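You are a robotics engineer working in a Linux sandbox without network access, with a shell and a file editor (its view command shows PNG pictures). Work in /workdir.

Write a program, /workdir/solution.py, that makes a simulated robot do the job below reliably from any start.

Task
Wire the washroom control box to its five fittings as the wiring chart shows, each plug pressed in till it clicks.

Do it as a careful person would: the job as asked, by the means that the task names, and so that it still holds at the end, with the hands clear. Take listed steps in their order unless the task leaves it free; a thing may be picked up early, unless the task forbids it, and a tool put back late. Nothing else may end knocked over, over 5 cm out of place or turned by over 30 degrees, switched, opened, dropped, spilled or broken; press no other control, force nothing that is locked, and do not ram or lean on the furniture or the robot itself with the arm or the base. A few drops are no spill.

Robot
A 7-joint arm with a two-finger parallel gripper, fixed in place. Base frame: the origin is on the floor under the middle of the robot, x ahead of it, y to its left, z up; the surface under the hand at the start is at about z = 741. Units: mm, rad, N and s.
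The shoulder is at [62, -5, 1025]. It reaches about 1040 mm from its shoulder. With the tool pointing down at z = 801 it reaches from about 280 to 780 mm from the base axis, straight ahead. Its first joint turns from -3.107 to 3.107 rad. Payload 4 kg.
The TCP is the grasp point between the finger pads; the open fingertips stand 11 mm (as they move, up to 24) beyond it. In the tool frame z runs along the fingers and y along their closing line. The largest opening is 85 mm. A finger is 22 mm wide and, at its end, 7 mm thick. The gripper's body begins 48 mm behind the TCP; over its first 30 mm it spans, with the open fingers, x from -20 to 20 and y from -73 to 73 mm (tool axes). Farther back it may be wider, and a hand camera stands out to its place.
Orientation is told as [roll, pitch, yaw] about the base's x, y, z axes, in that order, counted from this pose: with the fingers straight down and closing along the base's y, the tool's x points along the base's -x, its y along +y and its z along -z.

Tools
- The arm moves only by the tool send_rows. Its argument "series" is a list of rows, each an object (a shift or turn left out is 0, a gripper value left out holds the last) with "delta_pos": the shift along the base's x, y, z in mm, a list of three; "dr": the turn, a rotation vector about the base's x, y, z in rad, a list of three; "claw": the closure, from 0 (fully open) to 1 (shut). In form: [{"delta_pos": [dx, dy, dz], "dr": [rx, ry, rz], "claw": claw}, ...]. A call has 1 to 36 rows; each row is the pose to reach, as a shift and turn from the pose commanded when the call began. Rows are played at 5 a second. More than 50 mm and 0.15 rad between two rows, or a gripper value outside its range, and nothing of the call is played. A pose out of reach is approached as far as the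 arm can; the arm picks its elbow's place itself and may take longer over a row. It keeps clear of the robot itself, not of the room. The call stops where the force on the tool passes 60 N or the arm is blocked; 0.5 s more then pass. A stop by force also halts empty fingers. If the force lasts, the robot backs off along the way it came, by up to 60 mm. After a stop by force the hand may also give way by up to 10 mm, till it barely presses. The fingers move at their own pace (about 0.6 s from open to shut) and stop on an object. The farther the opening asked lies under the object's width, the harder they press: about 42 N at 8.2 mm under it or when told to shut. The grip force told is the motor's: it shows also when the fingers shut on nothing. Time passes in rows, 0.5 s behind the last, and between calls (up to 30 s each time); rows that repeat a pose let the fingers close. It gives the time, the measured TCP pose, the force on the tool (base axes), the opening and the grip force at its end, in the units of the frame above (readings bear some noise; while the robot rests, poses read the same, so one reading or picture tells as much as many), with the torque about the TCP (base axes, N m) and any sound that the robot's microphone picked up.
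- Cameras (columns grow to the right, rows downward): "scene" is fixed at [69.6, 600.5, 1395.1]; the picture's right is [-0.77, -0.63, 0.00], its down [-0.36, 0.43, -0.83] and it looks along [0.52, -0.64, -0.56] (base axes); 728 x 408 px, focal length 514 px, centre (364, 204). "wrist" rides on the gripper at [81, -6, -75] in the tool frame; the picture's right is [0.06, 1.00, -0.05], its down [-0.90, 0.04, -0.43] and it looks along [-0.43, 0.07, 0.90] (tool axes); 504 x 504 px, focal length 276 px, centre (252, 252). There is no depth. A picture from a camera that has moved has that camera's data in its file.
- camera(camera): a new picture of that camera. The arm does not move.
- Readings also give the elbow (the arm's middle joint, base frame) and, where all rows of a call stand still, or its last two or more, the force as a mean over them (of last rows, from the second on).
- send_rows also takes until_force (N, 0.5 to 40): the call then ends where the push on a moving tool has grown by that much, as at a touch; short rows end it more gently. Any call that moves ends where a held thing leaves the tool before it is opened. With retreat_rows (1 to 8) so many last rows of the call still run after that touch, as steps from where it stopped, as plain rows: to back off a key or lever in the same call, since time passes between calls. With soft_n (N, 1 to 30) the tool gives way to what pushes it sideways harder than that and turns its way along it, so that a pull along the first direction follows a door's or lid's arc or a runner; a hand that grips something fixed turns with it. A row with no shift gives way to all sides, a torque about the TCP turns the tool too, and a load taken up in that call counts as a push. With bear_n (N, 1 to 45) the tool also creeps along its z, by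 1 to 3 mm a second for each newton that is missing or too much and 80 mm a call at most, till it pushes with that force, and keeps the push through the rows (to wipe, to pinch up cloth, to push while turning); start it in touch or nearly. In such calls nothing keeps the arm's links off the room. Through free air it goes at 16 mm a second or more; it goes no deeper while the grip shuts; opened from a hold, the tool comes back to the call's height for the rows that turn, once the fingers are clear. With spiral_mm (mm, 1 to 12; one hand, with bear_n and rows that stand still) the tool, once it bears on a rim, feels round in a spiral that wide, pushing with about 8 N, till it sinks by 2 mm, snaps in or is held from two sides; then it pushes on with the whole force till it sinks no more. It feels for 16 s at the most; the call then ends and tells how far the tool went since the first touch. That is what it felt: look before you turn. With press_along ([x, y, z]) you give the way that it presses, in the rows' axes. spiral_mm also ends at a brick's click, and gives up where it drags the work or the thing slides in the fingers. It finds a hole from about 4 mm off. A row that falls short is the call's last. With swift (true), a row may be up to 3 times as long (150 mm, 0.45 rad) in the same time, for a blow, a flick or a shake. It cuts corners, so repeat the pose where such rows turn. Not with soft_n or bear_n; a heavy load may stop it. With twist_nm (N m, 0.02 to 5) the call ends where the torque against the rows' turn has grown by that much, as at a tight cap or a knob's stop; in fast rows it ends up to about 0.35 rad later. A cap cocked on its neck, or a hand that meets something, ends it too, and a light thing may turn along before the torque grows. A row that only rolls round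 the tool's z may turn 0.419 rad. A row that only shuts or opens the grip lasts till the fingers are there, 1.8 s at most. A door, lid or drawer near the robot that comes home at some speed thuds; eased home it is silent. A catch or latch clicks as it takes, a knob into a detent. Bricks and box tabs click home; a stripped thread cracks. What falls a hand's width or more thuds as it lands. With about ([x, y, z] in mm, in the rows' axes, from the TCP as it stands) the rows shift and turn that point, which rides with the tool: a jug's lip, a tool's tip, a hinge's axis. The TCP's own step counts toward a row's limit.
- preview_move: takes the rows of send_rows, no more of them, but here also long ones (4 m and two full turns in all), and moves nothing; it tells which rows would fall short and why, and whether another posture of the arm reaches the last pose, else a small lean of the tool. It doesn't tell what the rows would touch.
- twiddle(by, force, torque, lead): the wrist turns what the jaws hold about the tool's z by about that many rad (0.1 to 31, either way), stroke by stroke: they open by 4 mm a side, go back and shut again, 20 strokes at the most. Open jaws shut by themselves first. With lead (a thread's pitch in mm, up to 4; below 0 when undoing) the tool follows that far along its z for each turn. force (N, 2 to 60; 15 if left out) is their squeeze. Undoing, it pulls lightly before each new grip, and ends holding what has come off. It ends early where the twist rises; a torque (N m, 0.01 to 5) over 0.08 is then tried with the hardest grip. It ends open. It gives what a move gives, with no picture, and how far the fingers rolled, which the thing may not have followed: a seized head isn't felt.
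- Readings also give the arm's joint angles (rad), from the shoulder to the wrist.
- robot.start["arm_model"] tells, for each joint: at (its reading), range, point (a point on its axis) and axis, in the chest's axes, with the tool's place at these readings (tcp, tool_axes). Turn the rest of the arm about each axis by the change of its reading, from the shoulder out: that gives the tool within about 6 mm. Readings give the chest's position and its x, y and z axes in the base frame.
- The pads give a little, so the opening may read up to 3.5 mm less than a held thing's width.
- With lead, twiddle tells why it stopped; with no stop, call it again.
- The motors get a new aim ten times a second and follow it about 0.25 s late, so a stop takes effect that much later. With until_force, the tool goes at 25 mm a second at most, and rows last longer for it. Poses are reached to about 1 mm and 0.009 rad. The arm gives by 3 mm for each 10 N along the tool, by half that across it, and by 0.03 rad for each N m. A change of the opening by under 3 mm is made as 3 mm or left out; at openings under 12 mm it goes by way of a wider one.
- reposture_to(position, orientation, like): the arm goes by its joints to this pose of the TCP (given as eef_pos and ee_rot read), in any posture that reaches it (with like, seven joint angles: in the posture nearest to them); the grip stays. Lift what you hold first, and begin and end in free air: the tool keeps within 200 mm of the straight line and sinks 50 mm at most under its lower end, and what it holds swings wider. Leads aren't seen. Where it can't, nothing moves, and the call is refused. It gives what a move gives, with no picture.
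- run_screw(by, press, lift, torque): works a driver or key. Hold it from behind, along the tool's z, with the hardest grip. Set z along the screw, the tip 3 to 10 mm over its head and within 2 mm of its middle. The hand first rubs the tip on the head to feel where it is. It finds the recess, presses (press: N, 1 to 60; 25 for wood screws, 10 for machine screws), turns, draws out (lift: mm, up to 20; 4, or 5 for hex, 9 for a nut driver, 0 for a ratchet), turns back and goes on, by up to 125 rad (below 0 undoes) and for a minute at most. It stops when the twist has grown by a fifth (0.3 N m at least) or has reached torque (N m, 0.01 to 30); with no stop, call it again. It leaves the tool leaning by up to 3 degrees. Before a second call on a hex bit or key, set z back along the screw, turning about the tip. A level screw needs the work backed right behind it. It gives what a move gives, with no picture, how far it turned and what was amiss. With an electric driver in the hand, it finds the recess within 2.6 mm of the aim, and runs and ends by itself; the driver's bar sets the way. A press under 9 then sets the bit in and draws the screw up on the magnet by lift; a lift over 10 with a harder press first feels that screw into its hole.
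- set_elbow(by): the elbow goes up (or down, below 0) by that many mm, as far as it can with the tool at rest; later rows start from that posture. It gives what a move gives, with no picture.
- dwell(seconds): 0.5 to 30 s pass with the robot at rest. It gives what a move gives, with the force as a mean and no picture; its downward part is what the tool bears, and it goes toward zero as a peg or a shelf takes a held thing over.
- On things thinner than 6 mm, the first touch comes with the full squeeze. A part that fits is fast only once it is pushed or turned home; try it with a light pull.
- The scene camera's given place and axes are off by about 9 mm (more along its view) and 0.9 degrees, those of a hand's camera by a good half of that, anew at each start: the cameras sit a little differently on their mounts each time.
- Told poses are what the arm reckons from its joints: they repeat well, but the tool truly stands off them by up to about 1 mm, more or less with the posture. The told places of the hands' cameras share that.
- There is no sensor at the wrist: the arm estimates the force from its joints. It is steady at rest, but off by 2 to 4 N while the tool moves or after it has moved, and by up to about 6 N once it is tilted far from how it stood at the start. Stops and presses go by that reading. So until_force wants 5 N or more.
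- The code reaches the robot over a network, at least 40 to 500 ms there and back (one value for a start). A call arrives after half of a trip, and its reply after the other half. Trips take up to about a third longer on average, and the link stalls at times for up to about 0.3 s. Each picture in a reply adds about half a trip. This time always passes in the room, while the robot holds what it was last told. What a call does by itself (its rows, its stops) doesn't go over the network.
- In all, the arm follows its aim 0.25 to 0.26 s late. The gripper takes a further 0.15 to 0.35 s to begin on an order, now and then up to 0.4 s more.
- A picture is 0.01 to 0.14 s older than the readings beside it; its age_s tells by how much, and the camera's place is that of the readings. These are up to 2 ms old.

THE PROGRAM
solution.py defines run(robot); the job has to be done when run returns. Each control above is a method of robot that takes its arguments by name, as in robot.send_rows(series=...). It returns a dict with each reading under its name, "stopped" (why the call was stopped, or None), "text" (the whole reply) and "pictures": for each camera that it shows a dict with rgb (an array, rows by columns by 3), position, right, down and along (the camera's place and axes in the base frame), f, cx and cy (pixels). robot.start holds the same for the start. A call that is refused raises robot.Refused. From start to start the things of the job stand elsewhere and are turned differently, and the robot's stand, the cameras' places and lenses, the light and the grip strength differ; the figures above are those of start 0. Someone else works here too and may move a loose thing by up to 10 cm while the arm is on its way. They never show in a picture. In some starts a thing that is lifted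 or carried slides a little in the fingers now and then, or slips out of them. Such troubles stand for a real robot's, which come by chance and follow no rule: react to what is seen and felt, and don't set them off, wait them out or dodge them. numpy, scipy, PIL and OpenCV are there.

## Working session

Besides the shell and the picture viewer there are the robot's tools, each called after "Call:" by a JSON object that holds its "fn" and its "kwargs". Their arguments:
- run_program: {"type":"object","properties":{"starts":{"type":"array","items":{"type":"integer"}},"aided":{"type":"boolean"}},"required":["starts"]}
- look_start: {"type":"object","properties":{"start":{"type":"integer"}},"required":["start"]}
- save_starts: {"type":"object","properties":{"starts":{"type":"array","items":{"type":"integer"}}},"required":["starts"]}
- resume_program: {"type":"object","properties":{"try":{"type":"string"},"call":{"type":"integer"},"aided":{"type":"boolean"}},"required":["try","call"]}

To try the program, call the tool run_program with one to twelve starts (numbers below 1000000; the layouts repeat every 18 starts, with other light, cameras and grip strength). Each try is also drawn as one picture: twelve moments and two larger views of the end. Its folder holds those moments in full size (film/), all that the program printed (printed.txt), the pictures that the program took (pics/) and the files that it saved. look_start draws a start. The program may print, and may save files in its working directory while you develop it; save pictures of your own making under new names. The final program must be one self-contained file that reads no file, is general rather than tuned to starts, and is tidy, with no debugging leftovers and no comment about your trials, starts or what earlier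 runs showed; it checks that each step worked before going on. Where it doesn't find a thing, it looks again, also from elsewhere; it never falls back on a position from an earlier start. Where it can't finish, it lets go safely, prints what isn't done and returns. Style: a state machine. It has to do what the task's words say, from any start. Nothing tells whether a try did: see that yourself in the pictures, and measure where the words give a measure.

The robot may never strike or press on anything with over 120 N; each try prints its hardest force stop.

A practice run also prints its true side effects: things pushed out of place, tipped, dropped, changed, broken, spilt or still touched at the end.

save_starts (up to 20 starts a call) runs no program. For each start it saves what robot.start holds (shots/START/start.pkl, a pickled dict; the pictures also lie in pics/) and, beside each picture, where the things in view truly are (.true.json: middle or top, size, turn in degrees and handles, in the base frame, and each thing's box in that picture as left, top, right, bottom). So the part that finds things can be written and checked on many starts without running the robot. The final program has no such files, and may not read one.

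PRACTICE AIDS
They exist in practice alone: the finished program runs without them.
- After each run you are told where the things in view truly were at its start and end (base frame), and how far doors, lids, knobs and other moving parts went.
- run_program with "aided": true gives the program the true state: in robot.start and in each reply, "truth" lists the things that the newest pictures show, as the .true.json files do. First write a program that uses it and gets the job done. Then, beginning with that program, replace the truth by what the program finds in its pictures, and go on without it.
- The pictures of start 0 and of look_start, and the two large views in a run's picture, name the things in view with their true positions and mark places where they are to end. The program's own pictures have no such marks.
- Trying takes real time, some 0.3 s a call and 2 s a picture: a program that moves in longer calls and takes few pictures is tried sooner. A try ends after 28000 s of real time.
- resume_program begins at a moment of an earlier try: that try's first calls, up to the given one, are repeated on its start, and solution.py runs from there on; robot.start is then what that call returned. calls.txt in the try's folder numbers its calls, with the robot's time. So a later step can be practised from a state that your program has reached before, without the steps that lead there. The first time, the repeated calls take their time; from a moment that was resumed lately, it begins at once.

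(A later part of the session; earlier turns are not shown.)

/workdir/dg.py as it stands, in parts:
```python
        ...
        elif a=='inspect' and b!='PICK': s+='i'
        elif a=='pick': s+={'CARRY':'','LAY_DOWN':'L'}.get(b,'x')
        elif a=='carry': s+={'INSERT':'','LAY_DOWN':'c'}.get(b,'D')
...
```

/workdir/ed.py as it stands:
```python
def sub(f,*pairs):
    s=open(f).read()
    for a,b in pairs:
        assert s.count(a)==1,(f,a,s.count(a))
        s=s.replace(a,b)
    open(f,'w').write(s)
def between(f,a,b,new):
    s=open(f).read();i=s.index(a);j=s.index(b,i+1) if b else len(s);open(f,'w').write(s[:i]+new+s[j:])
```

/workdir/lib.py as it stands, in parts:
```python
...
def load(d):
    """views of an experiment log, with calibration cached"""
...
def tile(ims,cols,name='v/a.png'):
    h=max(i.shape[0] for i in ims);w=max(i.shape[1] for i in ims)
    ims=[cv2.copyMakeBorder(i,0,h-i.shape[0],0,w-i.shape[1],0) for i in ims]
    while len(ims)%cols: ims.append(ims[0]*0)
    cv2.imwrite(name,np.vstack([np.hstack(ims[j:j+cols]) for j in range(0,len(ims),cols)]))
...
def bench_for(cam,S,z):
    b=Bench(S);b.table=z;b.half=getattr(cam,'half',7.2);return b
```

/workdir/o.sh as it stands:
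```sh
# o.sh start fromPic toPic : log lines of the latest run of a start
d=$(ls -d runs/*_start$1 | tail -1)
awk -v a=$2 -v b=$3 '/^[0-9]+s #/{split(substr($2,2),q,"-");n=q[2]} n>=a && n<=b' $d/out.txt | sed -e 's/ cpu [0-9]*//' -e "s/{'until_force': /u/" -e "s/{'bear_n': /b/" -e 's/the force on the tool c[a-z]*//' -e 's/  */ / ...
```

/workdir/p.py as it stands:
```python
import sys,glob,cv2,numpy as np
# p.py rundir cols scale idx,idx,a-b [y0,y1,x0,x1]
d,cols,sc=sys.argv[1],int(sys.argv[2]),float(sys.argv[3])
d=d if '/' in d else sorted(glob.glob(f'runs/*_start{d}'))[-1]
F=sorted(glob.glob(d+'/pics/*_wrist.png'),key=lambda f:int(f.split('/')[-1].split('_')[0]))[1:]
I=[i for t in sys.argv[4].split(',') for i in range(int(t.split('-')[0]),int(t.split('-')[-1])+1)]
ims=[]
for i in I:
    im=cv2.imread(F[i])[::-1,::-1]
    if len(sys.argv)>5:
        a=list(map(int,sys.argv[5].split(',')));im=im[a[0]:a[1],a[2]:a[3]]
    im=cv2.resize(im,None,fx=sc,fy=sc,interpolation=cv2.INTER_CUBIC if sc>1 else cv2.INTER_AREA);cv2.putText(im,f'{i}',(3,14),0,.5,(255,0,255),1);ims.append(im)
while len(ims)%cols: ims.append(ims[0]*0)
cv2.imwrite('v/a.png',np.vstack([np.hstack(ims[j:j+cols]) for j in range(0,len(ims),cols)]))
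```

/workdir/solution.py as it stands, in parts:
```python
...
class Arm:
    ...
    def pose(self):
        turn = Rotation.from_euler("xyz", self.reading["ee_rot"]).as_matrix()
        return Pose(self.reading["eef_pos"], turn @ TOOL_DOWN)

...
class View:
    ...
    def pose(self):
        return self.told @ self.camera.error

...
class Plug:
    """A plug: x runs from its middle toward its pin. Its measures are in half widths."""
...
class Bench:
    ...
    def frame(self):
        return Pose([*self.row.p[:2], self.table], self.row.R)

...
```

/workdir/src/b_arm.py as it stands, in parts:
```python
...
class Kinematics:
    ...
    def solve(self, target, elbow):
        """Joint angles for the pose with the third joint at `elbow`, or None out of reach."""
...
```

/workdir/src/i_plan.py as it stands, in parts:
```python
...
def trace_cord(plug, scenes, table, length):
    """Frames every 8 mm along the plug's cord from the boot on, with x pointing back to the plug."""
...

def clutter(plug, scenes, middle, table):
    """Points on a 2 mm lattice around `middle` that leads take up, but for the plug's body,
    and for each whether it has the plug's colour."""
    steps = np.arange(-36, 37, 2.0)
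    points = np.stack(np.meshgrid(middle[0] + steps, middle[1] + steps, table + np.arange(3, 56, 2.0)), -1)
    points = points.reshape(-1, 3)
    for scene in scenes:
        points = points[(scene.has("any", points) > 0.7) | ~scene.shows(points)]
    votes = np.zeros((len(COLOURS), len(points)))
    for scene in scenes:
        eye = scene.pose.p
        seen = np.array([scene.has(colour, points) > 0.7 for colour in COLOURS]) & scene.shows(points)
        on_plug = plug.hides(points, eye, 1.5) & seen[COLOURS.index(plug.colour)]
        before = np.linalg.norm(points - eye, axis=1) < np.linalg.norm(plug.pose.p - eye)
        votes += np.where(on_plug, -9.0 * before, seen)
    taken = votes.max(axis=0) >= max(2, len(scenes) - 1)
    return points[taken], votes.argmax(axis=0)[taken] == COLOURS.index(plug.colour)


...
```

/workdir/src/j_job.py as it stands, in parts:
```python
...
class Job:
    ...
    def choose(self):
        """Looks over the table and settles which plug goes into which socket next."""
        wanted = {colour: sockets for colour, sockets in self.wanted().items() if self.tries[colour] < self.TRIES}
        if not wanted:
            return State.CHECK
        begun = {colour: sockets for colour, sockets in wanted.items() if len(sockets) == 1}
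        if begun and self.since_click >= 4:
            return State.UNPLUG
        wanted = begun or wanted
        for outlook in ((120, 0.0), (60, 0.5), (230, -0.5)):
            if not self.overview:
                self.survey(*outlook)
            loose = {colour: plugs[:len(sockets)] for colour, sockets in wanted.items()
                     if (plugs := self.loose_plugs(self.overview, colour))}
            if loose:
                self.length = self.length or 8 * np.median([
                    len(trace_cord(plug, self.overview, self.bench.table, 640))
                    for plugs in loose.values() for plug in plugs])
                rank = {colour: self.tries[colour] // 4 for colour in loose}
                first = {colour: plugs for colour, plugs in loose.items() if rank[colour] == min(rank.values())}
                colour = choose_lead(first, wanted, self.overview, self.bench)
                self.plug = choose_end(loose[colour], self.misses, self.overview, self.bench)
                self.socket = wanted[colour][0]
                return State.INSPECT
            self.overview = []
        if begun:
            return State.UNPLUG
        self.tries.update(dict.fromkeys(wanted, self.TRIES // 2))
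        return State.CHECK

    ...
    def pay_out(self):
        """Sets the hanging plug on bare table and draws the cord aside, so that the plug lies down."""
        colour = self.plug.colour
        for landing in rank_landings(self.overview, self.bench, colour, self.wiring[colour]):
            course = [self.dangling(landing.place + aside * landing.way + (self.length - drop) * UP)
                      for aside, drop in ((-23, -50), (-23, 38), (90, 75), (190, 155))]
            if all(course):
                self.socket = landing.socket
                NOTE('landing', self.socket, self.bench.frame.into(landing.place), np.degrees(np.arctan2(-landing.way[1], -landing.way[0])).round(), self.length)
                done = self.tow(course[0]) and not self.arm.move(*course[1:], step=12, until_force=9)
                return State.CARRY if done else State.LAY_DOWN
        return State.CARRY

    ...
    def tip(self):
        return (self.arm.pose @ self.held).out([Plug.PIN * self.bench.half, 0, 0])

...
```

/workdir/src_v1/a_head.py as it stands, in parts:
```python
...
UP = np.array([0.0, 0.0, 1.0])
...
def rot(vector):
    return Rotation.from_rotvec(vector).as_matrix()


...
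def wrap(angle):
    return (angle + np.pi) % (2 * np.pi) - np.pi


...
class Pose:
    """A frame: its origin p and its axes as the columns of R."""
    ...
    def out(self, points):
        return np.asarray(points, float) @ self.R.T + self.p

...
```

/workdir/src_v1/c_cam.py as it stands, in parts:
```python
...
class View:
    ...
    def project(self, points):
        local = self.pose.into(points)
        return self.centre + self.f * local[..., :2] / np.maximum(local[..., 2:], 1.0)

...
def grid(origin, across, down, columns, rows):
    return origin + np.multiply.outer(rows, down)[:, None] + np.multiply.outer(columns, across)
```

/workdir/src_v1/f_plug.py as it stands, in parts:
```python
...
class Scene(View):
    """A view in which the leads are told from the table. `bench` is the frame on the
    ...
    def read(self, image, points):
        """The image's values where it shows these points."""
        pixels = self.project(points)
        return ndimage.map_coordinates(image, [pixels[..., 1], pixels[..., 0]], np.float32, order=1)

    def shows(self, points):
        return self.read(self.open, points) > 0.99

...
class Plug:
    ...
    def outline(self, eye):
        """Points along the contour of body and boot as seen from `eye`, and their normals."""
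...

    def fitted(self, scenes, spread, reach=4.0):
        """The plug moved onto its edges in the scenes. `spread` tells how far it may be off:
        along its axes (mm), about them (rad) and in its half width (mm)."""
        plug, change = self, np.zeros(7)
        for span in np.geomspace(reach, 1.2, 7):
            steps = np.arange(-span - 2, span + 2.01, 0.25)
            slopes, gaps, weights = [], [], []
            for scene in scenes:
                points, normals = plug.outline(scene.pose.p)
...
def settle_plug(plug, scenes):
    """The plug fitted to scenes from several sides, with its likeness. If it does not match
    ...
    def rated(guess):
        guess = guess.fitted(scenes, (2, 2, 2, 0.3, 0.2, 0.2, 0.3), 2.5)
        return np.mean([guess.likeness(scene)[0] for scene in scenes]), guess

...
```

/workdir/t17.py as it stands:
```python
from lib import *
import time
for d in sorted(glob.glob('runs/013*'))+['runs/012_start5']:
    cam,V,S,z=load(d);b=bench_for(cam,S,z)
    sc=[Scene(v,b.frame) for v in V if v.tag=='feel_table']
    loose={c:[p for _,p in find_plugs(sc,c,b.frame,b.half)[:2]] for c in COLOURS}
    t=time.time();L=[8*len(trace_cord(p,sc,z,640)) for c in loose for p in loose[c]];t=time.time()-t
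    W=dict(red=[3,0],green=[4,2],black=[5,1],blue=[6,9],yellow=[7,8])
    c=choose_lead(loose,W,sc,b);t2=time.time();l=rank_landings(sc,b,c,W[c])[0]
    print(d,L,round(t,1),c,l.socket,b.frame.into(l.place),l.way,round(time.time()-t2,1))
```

```bash
cd /workdir && python3 - <<'E'
from ed import *
f='src/i_plan.py'
sub(f,('def clutter','''def lead_length(leads, scenes, table):
    """The usual length of these leads, each given by its two plugs, from one's boot to the other's tip."""
    lengths = []
    for plug, other in (pair for plugs in leads for pair in itertools.permutations(plugs)):
        route = np.array([plug.pose.p] + [frame.p for frame in trace_cord(plug, scenes, table, 640)])
        gaps = np.linalg.norm((route - other.pose.p)[:, :2], axis=1)
        lengths.append(8 * np.argmax(gaps < gaps.min() + 4) + Plug.PIN * plug.half)
    return np.median(lengths)


def clutter'''))
f='src/j_job.py'
sub(f,('''            if loose:
                self.length = self.length or 8 * np.median([
                    len(trace_cord(plug, self.overview, self.bench.table, 640))
                    for plugs in loose.values() for plug in plugs])
''','''            if not self.length and (whole := [plugs for plugs in loose.values() if len(plugs) == 2]):
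                self.length = lead_length(whole, self.overview, self.bench.table)
            if loose and self.length:
'''),('((-23, -50), (-23, 38), (90, 75), (190, 155))','((-23, -50), (-23, 30), (90, 70), (190, 150))'))
sub('t17.py',("[8*len(trace_cord(p,sc,z,640)) for c in loose for p in loose[c]]","[float(lead_length([l],sc,z)) for l in loose.values()],lead_length(loose.values(),sc,z)"))
E
python3 t17.py | cut -c1-100; cat src/*.py dev.py > solution.py
```

```text
runs/013_start1 ([458.0438949665063, 455.02414543589043, 454.019383878888, 466.0530692573111, 453.97
runs/013_start10 ([495.51022819086836, 464.15621547121, 455.57742770029654, 455.7197480803086, 235.7
runs/013_start13 ([464.32765874691086, 465.2198389605693, 496.438640761966, 468.2905939387799, 456.4
runs/013_start14 ([258.87259775346627, 455.5210080036348, 458.6988340547109, 250.59969100010792, 458
runs/013_start2 ([458.3917711591331, 238.8898705946682, 462.3875337525159, 474.46877271589733, 458.4
runs/013_start3 ([464.0162554616318, 460.8190220844368, 456.07630163127146, 455.9452396932134, 460.0
runs/013_start7 ([463.91994038413964, 456.5331812268323, 235.88946689678338, 491.95531962189096, 231
runs/013_start9 ([466.26653711846046, 455.341349131004, 23.00202376777765, 482.533249589055, 454.210
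runs/012_start5 ([454.6962041006242, 455.229619924487, 454.58110626951355, 454.73096487995406, 455.0
```

Call:
{"fn": "run_program", "kwargs": {"starts": [9,10], "aided": true}}

```text
start 9: the program ran to its end; ended at 1490 s after 507 calls; force stops 0; side effects: none; picture: runs/016_start9/film.png
truly, at the start (base frame, mm): red lead middle [524.0, 366.0, 752.0]; red plug middle [652.0, 361.0, 755.0], turned -90.0 degrees; red plug middle [609.0, 291.0, 755.0], turned -114.0 degrees; green lead middle [411.0, -126.0, 751.0]; green plug middle [526.0, -119.0, 755.0], turned -101.0 degrees; green plug middle [519.0, -135.0, 755.0], turned -86.0 degrees; black lead middle [534.0, 155.0, 751.0]; black plug middle [629.0, 138.0, 755.0], turned -130.0 degrees; black plug middle [630.0, 51.0, 755.0], turned -126.0 degrees; blue lead middle [467.0, 458.0, 751.0]; blue plug middle [547.0, 460.0, 755.0], turned -101.0 degrees; blue plug middle [593.0, 417.0, 756.0], turned -128.0 degrees; yellow lead middle [511.0, -35.0, 751.0]; yellow plug middle [634.0, -43.0, 755.0], turned -97.0 degrees; yellow plug middle [607.0, -87.0, 755.0], turned -95.0 degrees
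truly, at the end (base frame, mm): red lead middle [624.0, 297.0, 770.0]; red plug middle [725.0, 438.0, 794.0], turned -92.0 degrees; red plug middle [714.0, 154.0, 794.0], turned -93.0 degrees; green lead middle [602.0, 186.0, 770.0]; green plug middle [717.0, 240.0, 794.0], turned -92.0 degrees; green plug middle [712.0, 119.0, 795.0], turned -92.0 degrees; black lead middle [614.0, 226.0, 769.0]; black plug middle [720.0, 338.0, 794.0], turned -90.0 degrees; black plug middle [710.0, 84.0, 794.0], turned -94.0 degrees; blue lead middle [607.0, -73.0, 780.0]; blue plug middle [700.0, -173.0, 794.0], turned 85.0 degrees; blue plug middle [709.0, 48.0, 794.0], turned -90.0 degrees; yellow lead middle [594.0, -23.0, 769.0]; yellow plug middle [708.0, 13.0, 794.0], turned -92.0 degrees; yellow plug middle [705.0, -71.0, 794.0], turned -92.0 degrees

start 10: the program ran to its end; ended at 1243 s after 448 calls; force stops 0; side effects: none; picture: runs/016_start10/film.png
truly, at the start (base frame, mm): red lead middle [508.0, 174.0, 739.0]; red plug middle [647.0, 215.0, 743.0], turned -93.0 degrees; red plug middle [598.0, 137.0, 743.0], turned -80.0 degrees; green lead middle [506.0, -302.0, 739.0]; green plug middle [635.0, -257.0, 743.0], turned -78.0 degrees; green plug middle [604.0, -325.0, 743.0], turned -81.0 degrees; black lead middle [543.0, -20.0, 739.0]; black plug middle [619.0, -30.0, 748.0], turned -136.0 degrees; black plug middle [668.0, -39.0, 743.0], turned -85.0 degrees; blue lead middle [585.0, 400.0, 739.0]; blue plug middle [722.0, 476.0, 743.0], turned -75.0 degrees; blue plug middle [675.0, 318.0, 743.0], turned -94.0 degrees; yellow lead middle [445.0, -42.0, 739.0]; yellow plug middle [548.0, -29.0, 744.0], turned -129.0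 degrees; yellow plug middle [563.0, -113.0, 743.0], turned -117.0 degrees
truly, at the end (base frame, mm): red lead middle [622.0, 237.0, 755.0]; red plug middle [727.0, 371.0, 784.0], turned -93.0 degrees; red plug middle [707.0, 91.0, 784.0], turned -95.0 degrees; green lead middle [597.0, 103.0, 771.0]; green plug middle [704.0, 54.0, 783.0], turned 87.0 degrees; green plug middle [713.0, 173.0, 783.0], turned -94.0 degrees; black lead middle [613.0, 135.0, 763.0]; black plug middle [701.0, 17.0, 783.0], turned 86.0 degrees; black plug middle [720.0, 272.0, 784.0], turned -94.0 degrees; blue lead middle [584.0, -120.0, 756.0]; blue plug middle [698.0, -20.0, 784.0], turned -94.0 degrees; blue plug middle [682.0, -240.0, 783.0], turned -95.0 degrees; yellow lead middle [601.0, -121.0, 763.0]; yellow plug middle [689.0, -137.0, 784.0], turned -94.0 degrees; yellow plug middle [696.0, -56.0, 783.0], turned -94.0 degrees
```

```bash
cd /workdir; python3 dg.py 016; cat > ld.py <<'E'
import sys,glob,re
# planned landing vs found second plug
for d in sorted(glob.glob(f'runs/{sys.argv[1]}_start*')):
    w=None
    for l in open(d+'/out.txt'):
        l=re.sub(' +',' ',l)
        if 'landing' in l: w=l.strip()[10:]
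        elif w and 'inspect>' in l: print(d[9:],w[:w.rindex(' ')],'=>',re.sub(r'.*(#\d+).*inspect>(\w+)([^|G]*).*',r'\1\3',l.strip()),re.sub('.*GRASP (\w+).*',r'\1',l.strip())[:9]);w=None
E
python3 ld.py 016 2>/dev/null
cat > mo.py <<'E'
from lib import *
import sys
# mo.py run_start firstPic... : table mosaics of 4-picture surveys
ims=[]
for a in sys.argv[1:]:
    if '_' in a: cam,V,S,z=load('runs/'+a.replace('_','_start'));b=bench_for(cam,S,z);name=a;continue
    sc=[Scene(v,b.frame) for v in V[int(a):int(a)+4]]
    P=b.frame.out(grid(np.array([0,0,3.]),[0,-1,0],[-1,0,0],np.arange(-500,450,1.9),np.arange(-10,370,1.9)))
    k=np.array([np.linalg.norm(P-s.pose.p,axis=2)+9999*~s.shows(P) for s in sc]).argmin(0)
    im=np.zeros(P.shape,np.uint8)
    for i,s in enumerate(sc):
        px=s.project(P).astype('f4');w=cv2.remap(np.ascontiguousarray(s.rgb[...,::-1]),px[...,0],px[...,1],cv2.INTER_CUBIC);im[k==i]=w[k==i]
    cv2.putText(im,name+' #'+a,(3,im.shape[0]-4),0,.4,(255,0,255),1);ims.append(im)
tile(ims,3)
E
python3 mo.py 016_9 $(grep -E 'choose>INSPECT' runs/016_start9/out.txt | awk '{split(substr($2,2),q,"-"); if(q[2]>q[1]) print q[2]-4}') 016_10 $(grep -E 'choose>INSPECT' runs/016_start10/out.txt | awk '{split(substr($2,2),q,"-"); if(q[2]>q[1]) print q[2]-4}')
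```

```text
016_start10 1243s  red3#18:xHs+sss+ bla5#32:xHTHUD^sp+Lsp+ yel7#54:xHs+ yel8#63:sp+ gre4#72:xHs+sp+ blu6#90:xHs+ blu9#98:s+ CHECK
016_start9 1490s  bla5#17:xHs+sp+ blu6#31:xHs+ blu9#40:s+ red3#49:x^h^L^xHsp+ red0#66:s+ gre4#75:LxHs+s+ yel7#97:x^h^LxHs+s+ CHECK
start10 0 [-130. 40. 0.] -74.0 => #27 [-137.2 58.2 9.1] yaw -71 slope -9.2 roll 0  True
start10 1 [-130. -40. 0.] -49.0 => #45 [-155.7 -56.6 13.7] yaw -41 slope -34.4 roll 12  False
start10 7 [-130. -190. 0.] -74.0 => #67 [-163.8 -183.3 8.9] yaw -114 slope 7.4 roll 0  True
start10 2 [-170. -40. 0.] -49.0 => #85 [-183.6 -32.9 8.2] yaw -69 slope -4.1 roll 0  True
start10 6 [-130. -290. 0.] -49.0 => #102 [-142.2 -262.9 7.5] yaw -47 slope 0.0 roll 0  True
start9 1 [-130. -40. 0.] -72.0 => #26 [-137. -19.8 7.1] yaw -70 slope 0.0 roll 0  True
start9 6 [-120. -290. 0.] -72.0 => #44 [-144.5 -293.5 7.7] yaw -69 slope -2.9 roll 0  True
start9 3 [-130. 320. 0.] 68.0 => #70 [-128.9 295.5 7.1] yaw 81 slope 0.0 roll 0  True
start9 2 [-160. -20. 0.] -72.0 => #92 [-173.9 -6.9 7.5] yaw -58 slope 2.0 roll 0  True
start9 8 [-160. -110. 0.] 68.0 => #118 [-162.8 -98.5 7.1] yaw 47 slope 0.0 roll 0  True
```

View /workdir/v/a.png

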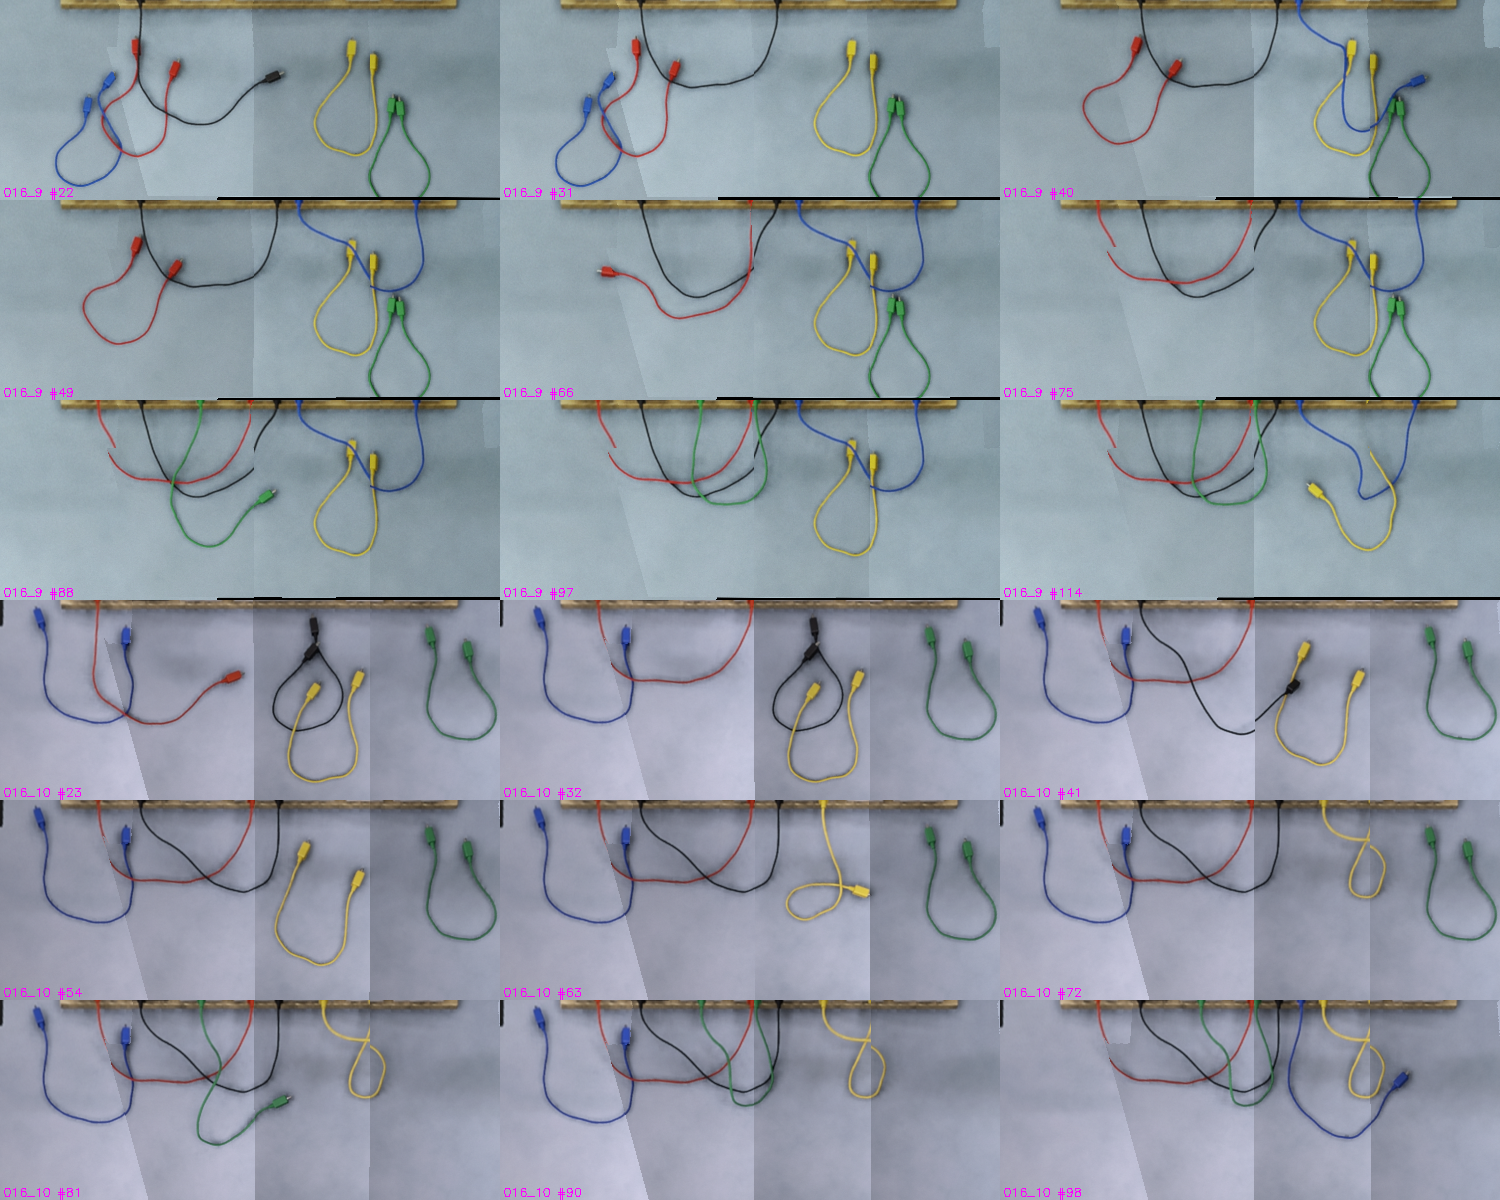

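```bash
cd /workdir && sed -i "s/{'CARRY':'','LAY_DOWN':'L'}/{'CARRY':'','LIFT_CLEAR':'','LAY_DOWN':'L'}/" dg.py && sh o.sh 10 28 41 130; echo; sh o.sh 9 53 66 150; echo; sh o.sh 9 101 114 150; head -5 runs/016_start9/calls.txt | cut -c1-300
```

```text
226s #27-30 inspect>PICK [-137.2 58.2 9.1] yaw -71 slope -9.2 roll 0 | true-est [-3.5 -0.6 -1.1] yaw -73.0 slope 0 GRASP True open
246s #30-31 pick>CARRY open 14.9 | true-est [-0.3 -0.4 -1.1] yaw -73.0 slope 0
 : in hand -0.2 [ 0.2 -1.7 -0.3] 0.9
250s #31-32 carry>INSERT | true-est [-1.3 0.7 0.5] yaw -5.0 slope 11
 . u7} t 257.2 F [ 2. 1.1 -0.1] open 14.9  row 10: [ 2.1 1.5 -1.9]
 . b28} t 274.5 F [-8.6 3.2 7.5] open 14.9  [ 4. 1.6 -1.5]
 . u7} t 284.9 F [-0.5 -2.4 1.7] open 14.9  row 12: [ 0.5 -4.7 1.7]
 . b28} t 302.2 F [-7.8 -6.5 3. ] open 14.9  [ 5.6 2. -0.2]
 . u7} t 312.4 F [-0.2 0.4 -1.3] open 14.9  row 11: [ 5.4 1.6 -1.4]
 . b28} t 324.2 F [-3. 0. -1.1] open 14.9 snap row 3: it sank and bears again, [12.4 1.6 -1.8]
324s #32-32 insert>RELEASE 
 . u15} t 326.1 F [-3.9 -1. -0.6] open 14.9  row 6: [12.3 1.7 -1.9]
330s #32-32 release>CHOOSE 
344s #32-36 choose>INSPECT black->5 [-42.1 -96. 5.3] yaw 4 slope -0.5 roll -5
365s #36-39 inspect>PICK [-42.9 -94.6 8.1] yaw 4 slope 0.0 roll -8 | true-est [-1.6 3. 0.9] yaw 5.0 slope 1 GRASP True open 26 at 
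380s #39-40 pick>LIFT_CLEAR open 14.9 | true-est [0.3 2.3 0.9] yaw 5.0 slope 1
401s #40-40 lift_clear>PAY_OUT 
 : landing 1 [-130. -40. 0.] -49.0 463.38296056679576
 . u9} t 418.5 F [ 1.1 -1.3 2.7] open 14.9 thud 
418s #40-40 pay_out>CARRY 
 : in hand -1.5 [ 0.4 -1.1 -1.1] 0.84
431s #40-41 carry>INSERT | true-est [-0.8 0.7 2.2] yaw -5.0 slope 2
 . u7} t 438.2 F [-0.7 -0.8 0.4] open 14.9  row 9: [ 1.2 1.3 -0.8]
 . b28} t 455.5 F [-4.4 -1.2 1.1] open 14.9  [ 4.3 1.4 -1. ]
 . u38} t 459.2 F [-26.4 -5. 3.9] open 14.9 snap [ 7.2 1.4 -1.9]
459s #41-41 insert>RELEASE 
463s #41-41 release>CHOOSE 

551s #49-53 choose>INSPECT red->3 [-120.2 166.7 8. ] yaw -39 slope -1.7 roll 3
568s #53-56 inspect>PICK [-119.9 166.5 8.2] yaw -35 slope 0.0 roll 14 | true-est [-0.7 -0.9 -0.8] yaw -37.0 slope 0 GRASP True open 22 at [-1. -0.3 -1
588s #56-57 pick>LIFT_CLEAR open 14.3 | true-est [-0.3 -0.7 -0.8] yaw -37.0 slope 0
 . u9} t 594.3 F [ 6.1 0.5 -8. ] open 14.3  row 12: 
594s #57-57 lift_clear>LAY_DOWN 
 . u9} t 598.7 F [ 8.2 1.4 -4.8] open 14.3  row 9: 
608s #57-57 lay_down>INSPECT red->3 [-158.4 140.8 8.3] yaw -2 slope 1.5 roll 0
629s #57-60 inspect>PICK [-154.9 140. 7.7] yaw -9 slope 0.0 roll -7 | true-est [-1.1 0.9 -0.4] yaw -8.0 slope 0 GRASP False open 22 at [14. -0.1 0.5] 
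645s #60-61 pick>LAY_DOWN open 14.3 | true-est [-1.1 0.9 -0.4] yaw -8.0 slope 0
 . u9} t 649.8 F [ 0.9 0.9 -1.4] open 14.3  row 9: 
658s #61-61 lay_down>INSPECT red->3 [-182.2 113. 10.2] yaw -9 slope 1.2 roll 0
677s #61-64 inspect>PICK [-181.2 115. 8.2] yaw -21 slope 2.4 roll 8 | true-est [-0.5 0.1 3. ] yaw -20.0 slope 4 GRASP True open 22 at [-6. 0. 0.1] lea
697s #64-65 pick>LIFT_CLEAR open 14.3 | true-est [-5.3 -0.4 3. ] yaw -20.0 slope 4
718s #65-65 lift_clear>PAY_OUT 
 : landing 3 [-130. 320. 0.] 68.0 455.86026808250836
743s #65-65 pay_out>CARRY 
 : in hand 2.2 [0.2 1. 2.1] 0.92
754s #65-66 carry>INSERT | true-est [-5.4 0.3 0.3] yaw -2.0 slope 7
 . u7} t 763.3 F [ 2.3 2.5 -3. ] open 14.3  row 14: [ 9.4 -0.1 -2.6]
 . b28} t 780.8 F [-7.9 2.8 -1.5] open 14.3  [11.3 -0.1 -2.3]
 . u38} t 784.6 F [-31.5 3.3 5. ] open 14.3 snap [20.1 -0.1 -2. ]
785s #66-66 insert>RELEASE 
790s #66-66 release>CHOOSE 

1150s #97-101 choose>INSPECT yellow->7 [-109.9 -209.6 7.6] yaw -4 slope -2.3 roll 4
1167s #101-104 inspect>PICK [-110.1 -210.1 8.3] yaw -6 slope -2.2 roll -9 | true-est [-0.4 0.7 -1. ] yaw -5.0 slope 0 GRASP True open 26 at [-1. 0.4 -
1185s #104-105 pick>LIFT_CLEAR open 14.3 | true-est [ 0. 0.7 -1. ] yaw -5.0 slope 0
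 . u9} t 1192.2 F [ 3.7 3.3 -6.1] open 14.3  row 15: 
1192s #105-105 lift_clear>LAY_DOWN 
 . u9} t 1199.9 F [ 5. 0.9 -4.4] open 14.3  row 15: 
1209s #105-105 lay_down>INSPECT yellow->7 [-183.5 -174.3 11.5] yaw -2 slope 0.9 roll -0
1231s #105-108 inspect>PICK [-174. -176.7 9.2] yaw -1 slope -7.5 roll 8 | true-est [ 0. 0.6 -0.1] yaw -1.0 slope -6 GRASP False open 15 at [-25.1 -1. 
1246s #108-109 pick>LAY_DOWN open 8.1 | true-est [ 0. 0.6 -0.1] yaw -1.0 slope -6
1259s #109-109 lay_down>INSPECT yellow->7 [-220.1 -139.7 9.8] yaw -2 slope -0.2 roll -0
1280s #109-112 inspect>PICK [-217.2 -141.9 9.5] yaw -2 slope -8.0 roll -12 | true-est [-0.2 1.2 -0.1] yaw -1.0 slope -7 GRASP True open 26 at [-1. 0.5
1297s #112-113 pick>LIFT_CLEAR open 14.3 | true-est [-0.1 1.1 -0.1] yaw -1.0 slope -7
1320s #113-113 lift_clear>PAY_OUT 
 : landing 8 [-160. -110. 0.] 68.0 455.86026808250836
1340s #113-113 pay_out>CARRY 
 : in hand -1.0 [-0.3 0.4 -0.9] 0.93
1351s #113-114 carry>INSERT | true-est [ 0.5 1.3 -0.8] yaw -2.0 slope 3
 . u7} t 1358.3 F [ 0.5 0.4 -1.7] open 14.3  row 9: [ 2.6 -0.2 -0.9]
 . b28} t 1368.2 F [-0.1 1.1 -0.6] open 14.3 snap row 3: it sank and bears again, [ 9.6 -0.3 -0.2]
1368s #114-114 insert>RELEASE 
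 . u15} t 1370.4 F [0.5 1.6 0. ] open 14.3  row 7: [ 9.6 -0.4 -0.2]
1375s #114-114 release>CHOOSE 
1 11.2 s reposture_to
2 11.6 s camera
3 14.8 s reposture_to
4 15.2 s camera
5 18.4 s reposture_to
```

```bash
cd /workdir && python3 p.py 9 3 0.9 54,58,62,102,106,110
```

```text
(no output)
```

View /workdir/v/a.png

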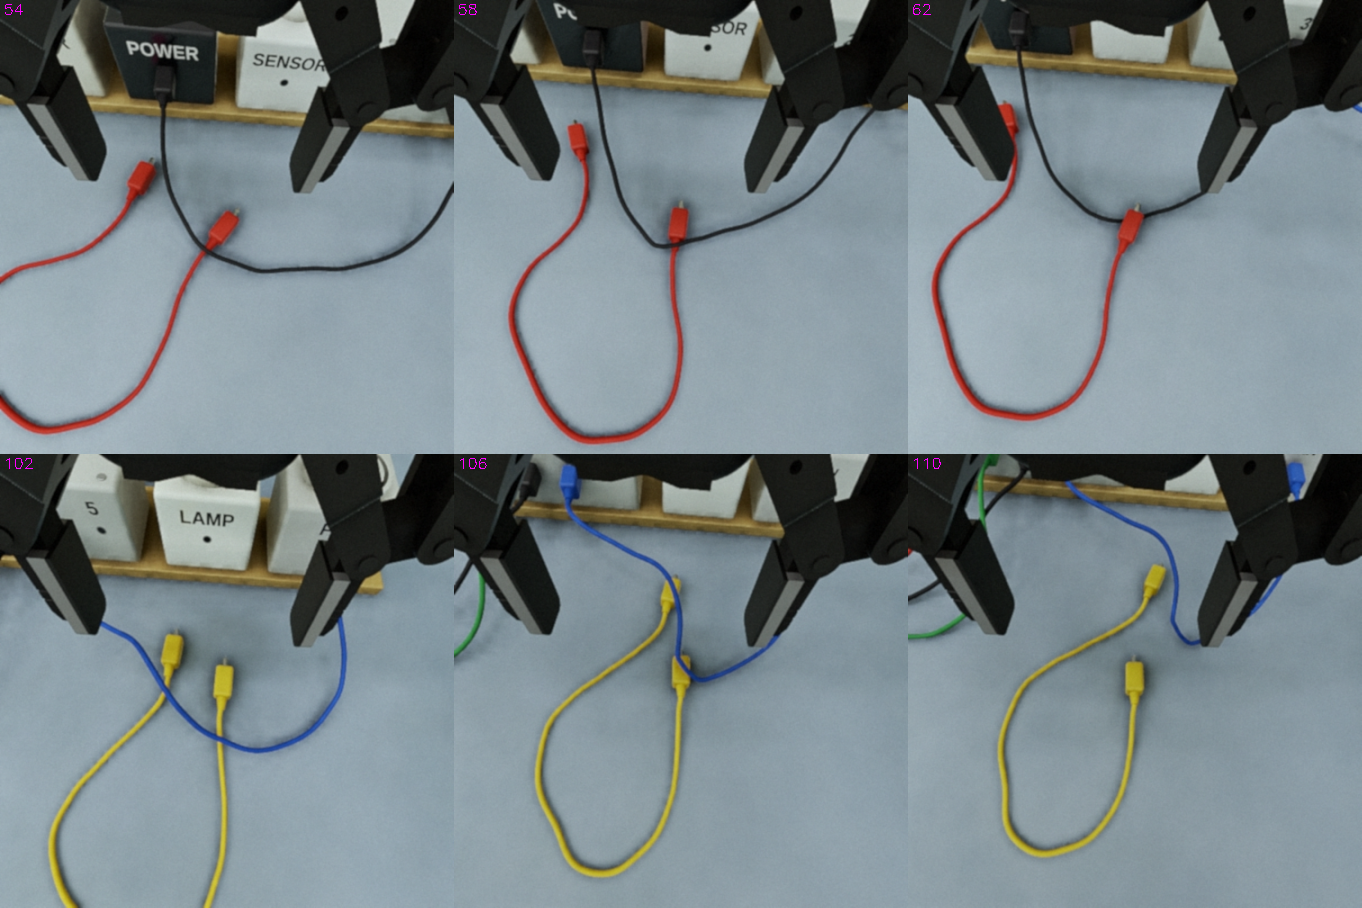

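```bash
cd /workdir && cat > t20.py <<'E'
from lib import *
import re
for d in sorted(glob.glob('runs/013*'))+['runs/012_start5']:
    T=open(d+'/out.txt').read()
    vec=lambda s:np.array(s.split(),float)
    ih=np.array([vec(m) for m in re.findall(r'in hand \S+ \[(.*?)\]',T)] or [[0,0,0]])
    se=np.array([vec(m) for m in re.findall(r"until_force': 15.*\[(.*?)\]",T)] or [[0,0,0]])
    tc=np.array([vec(m) for m in re.findall(r"carry>INSERT \| true-est \[(.*?)\]",T)])
    ti=np.array([rot(np.radians(float(y))*UP)@vec(m) for y,m in re.findall(r"inspect>PICK .*?yaw (\S+) .*?true-est \[(.*?)\]",T)])
    sl=np.array([float(a)-float(b) for a,b in re.findall(r"inspect>PICK .*?slope (\S+) .*?slope (\S+) GRASP True",T)])
    print(d[9:],'inhand',np.median(ih,0),'seat',np.median(se,0),'true-hand',np.median(tc,0),'true-insp',np.median(ti,0),'slope err',np.sort(sl).round().astype(int))
E
python3 t20.py
```

```text
start1 inhand [ 0.15  1.1  -0.5 ] seat [ 8.8 -0.2 -0.7] true-hand [0.55 0.5  1.1 ] true-insp [-0.4   0.38  1.1 ] slope err [-3 -2 -1 -1 -1  0  0  0  0  0  0  0  2  5]
start10 inhand [ 0.1 -1.5 -0.8] seat [7.15 1.45 0.5 ] true-hand [-0.1  0.8  1.7] true-insp [-1.56  2.24  1.45] slope err [-3 -2 -1  0  0  0  0  0  0  0  2  2  3  3]
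start13 inhand [ 0.05 -0.15  0.  ] seat [11.5  0.6 -1. ] true-hand [-1.7  0.7  0.1] true-insp [-0.4   1.43  0.4 ] slope err [-5 -2 -2  0  0  0  0  0  0  0]
start14 inhand [ 0.1  -1.15 -0.1 ] seat [10.05  0.6  -0.4 ] true-hand [-0.25  0.6   0.8 ] true-insp [-0.11  1.01  1.1 ] slope err [-2 -2  0  0  0  0  0  0  0  0  0  0]
start2 inhand [ 0.   -0.05  0.  ] seat [10.4  0.1 -1. ] true-hand [-0.8  0.1  0.9] true-insp [-0.28  0.11  1.3 ] slope err [0 0 0 0 0 0 0 0 0 1]
start3 inhand [0.1  0.05 0.25] seat [11.1  0.2 -0.7] true-hand [-0.35 -0.05  0.65] true-insp [-0.11 -0.21  1.2 ] slope err [-3  0  0  0  0  0  0  0  2  2]
start7 inhand [0.1 0.7 0. ] seat [10.9 -0.1 -1.4] true-hand [-0.8  0.5  1. ] true-insp [-0.28  0.34  0.7 ] slope err [-2 -2  0  0  0  0  0  0  0  0]
start9 inhand [0.  0.9 0. ] seat [ 9.1  -0.15 -0.8 ] true-hand [-0.1  0.7  0.5] true-insp [-0.64  0.55  0.1 ] slope err [0 0 0 0 0 0 0 0 2]
start5 inhand [0. 0. 0.] seat [-2.4  0.4  0.7] true-hand [-0.1 -1.  -1.4] true-insp [-0.22 -1.38 -1.2 ] slope err [-3 -1  0  0  0  0  0  0  1  2]
```

```bash
cd /workdir && python3 - <<'E'
from ed import *
f='src/f_plug.py'
between(f,'    def fitted','LYING =','''    def fitted(self, scenes, spread, reach=4.0, sway=0.01):
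        """The plug moved onto its edges in the scenes. `spread` tells how far it may be off:
        along its axes (mm), about them (rad) and in its half width (mm); `sway` how far the
        camera's place may be off in each scene."""
        plug, change = self, np.zeros(7 + 3 * len(scenes))
        prior = 1 / np.square(np.r_[spread, [sway] * 3 * len(scenes)])
        for span in np.geomspace(reach, 1.2, 7):
            steps = np.arange(-span - 2, span + 2.01, 0.25)
            slopes, gaps, weights = [], [], []
            for scene, own, offset in zip(scenes, np.eye(len(scenes)), change[7:].reshape(-1, 3)):
                points, normals = plug.outline(scene.pose.p)
                arms, points = points - plug.pose.p, points + offset
                lines = points[:, None] + normals[:, None] * steps[:, None]
                profile = scene.read(scene.strength[self.colour], lines)
                drop = np.maximum(profile[:, :-6] - profile[:, 6:], 0)
                peak = steps[3:-3][np.argmax(drop / (1 + (steps[3:-3] / span) ** 2), axis=1)]
                near = drop ** 2 * (np.abs(steps[3:-3] - peak[:, None]) < 1.3) + 1e-9
                slopes.append(np.c_[normals @ self.pose.R, np.cross(arms, normals) @ self.pose.R,
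                                    np.sum(arms * normals, axis=1) / plug.half, np.kron(own, normals)])
                gaps.append(near @ steps[3:-3] / near.sum(axis=1))
                seen = scene.shows(points + normals * (gaps[-1][:, None] + 0.5))
                grain = 0.15 + 0.3 * np.linalg.norm(plug.pose.p - scene.pose.p) / scene.f
                weights.append(seen * np.clip(4 * drop.max(axis=1) - 0.4, 0, 1) / grain ** 2)
            slopes, gaps, weights = np.vstack(slopes), np.concatenate(gaps), np.concatenate(weights)
            step = np.zeros(len(change))
            for scale in (span, span / 2, span / 3):
                weighted = slopes.T * weights / (1 + ((gaps - slopes @ step) / scale) ** 2) ** 2
                step = np.linalg.solve(weighted @ slopes + np.diag(prior),
                                       weighted @ gaps - prior * change)
            change += step
            plug = Plug(self.colour, self.pose @ Pose(change[:3], rot(change[3:6])),
                        self.half + change[6])
        return plug


''')
sub(f,("(2, 2, 2, 0.3, 0.2, 0.2, 0.3), 2.5)","(2, 2, 2, 0.3, 0.2, 0.2, 0.3), 2.5, SWAY)"))
E
cat > t21.py <<'E'
import lib
from lib import *
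import re
res={s:[] for s in (0.01,0.5,1.2)}
for d in ['runs/013_start10','runs/016_start10','runs/013_start1','runs/016_start9','runs/013_start13','runs/012_start5']:
    cam,V,S,z=load(d);b=bench_for(cam,S,z);col=None
    for l in open(d+'/out.txt'):
        m=re.search(r'>INSPECT (\w+)->',l)
        if m: col=m[1]
        m=re.search(r"#(\d+)-(\d+) .*inspect>PICK \[(.*?)\] yaw (\S+) .*?yaw (\S+) slope (\S+) GRASP",l)
        if not m or abs(float(m[6]))>20: continue
        sc=[Scene(v,b.frame) for v in V[int(m[1]):int(m[2])]];p=b.frame.out(np.array(m[3].split(),float))
        t=min([t for t in sc[-1].truth if t['name']==col+' plug'],key=lambda t:np.linalg.norm(t['centre']-p))
        for s in res:
            lib.SWAY=s;k,q=settle_plug(Plug(col,Pose(p,rot(np.radians(float(m[4]))*UP)),b.half),sc)
            res[s].append((np.degrees(q.slope)-float(m[6]),np.degrees(wrap(2*(q.yaw-np.radians(float(m[5]))))/2),np.degrees(q.roll),k,*(t['centre']-q.pose.p)))
for s,r in res.items():
    r=np.array(r);print(s,len(r));print(np.percentile(np.abs(r),[50,75,90,97,100],axis=0))
E
python3 t21.py
```

```text
0.01 93
[[ 1.19  0.73  5.66  0.99  0.62  1.34  1.38]
 [ 2.04  1.38 13.96  1.    1.54  2.12  2.93]
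 [ 3.06  2.64 26.79  1.    2.04  3.06  4.05]
 [ 4.7  12.54 38.73  1.    2.37  3.58  4.62]
 [ 9.09 89.43 42.65  1.    2.9   4.01  4.92]]
0.5 93
[[ 1.08  0.65  6.37  0.99  0.62  1.31  1.42]
 [ 1.69  1.18 14.39  1.    1.58  2.09  2.77]
 [ 2.48  2.53 26.98  1.    2.12  3.05  3.73]
 [ 4.28 12.66 37.94  1.    2.36  3.49  4.21]
 [ 6.56 89.8  42.04  1.    2.53  3.99  4.74]]
1.2 93
[[ 1.09  0.69  6.33  0.99  0.64  1.38  1.35]
 [ 1.7   1.13 14.64  1.    1.51  2.1   2.21]
 [ 2.46  3.02 27.05  1.    2.    3.05  2.84]
 [ 3.88 12.57 33.21  1.    2.25  3.32  4.28]
 [ 5.97 89.95 41.95  1.    2.39  3.93  5.54]]
```

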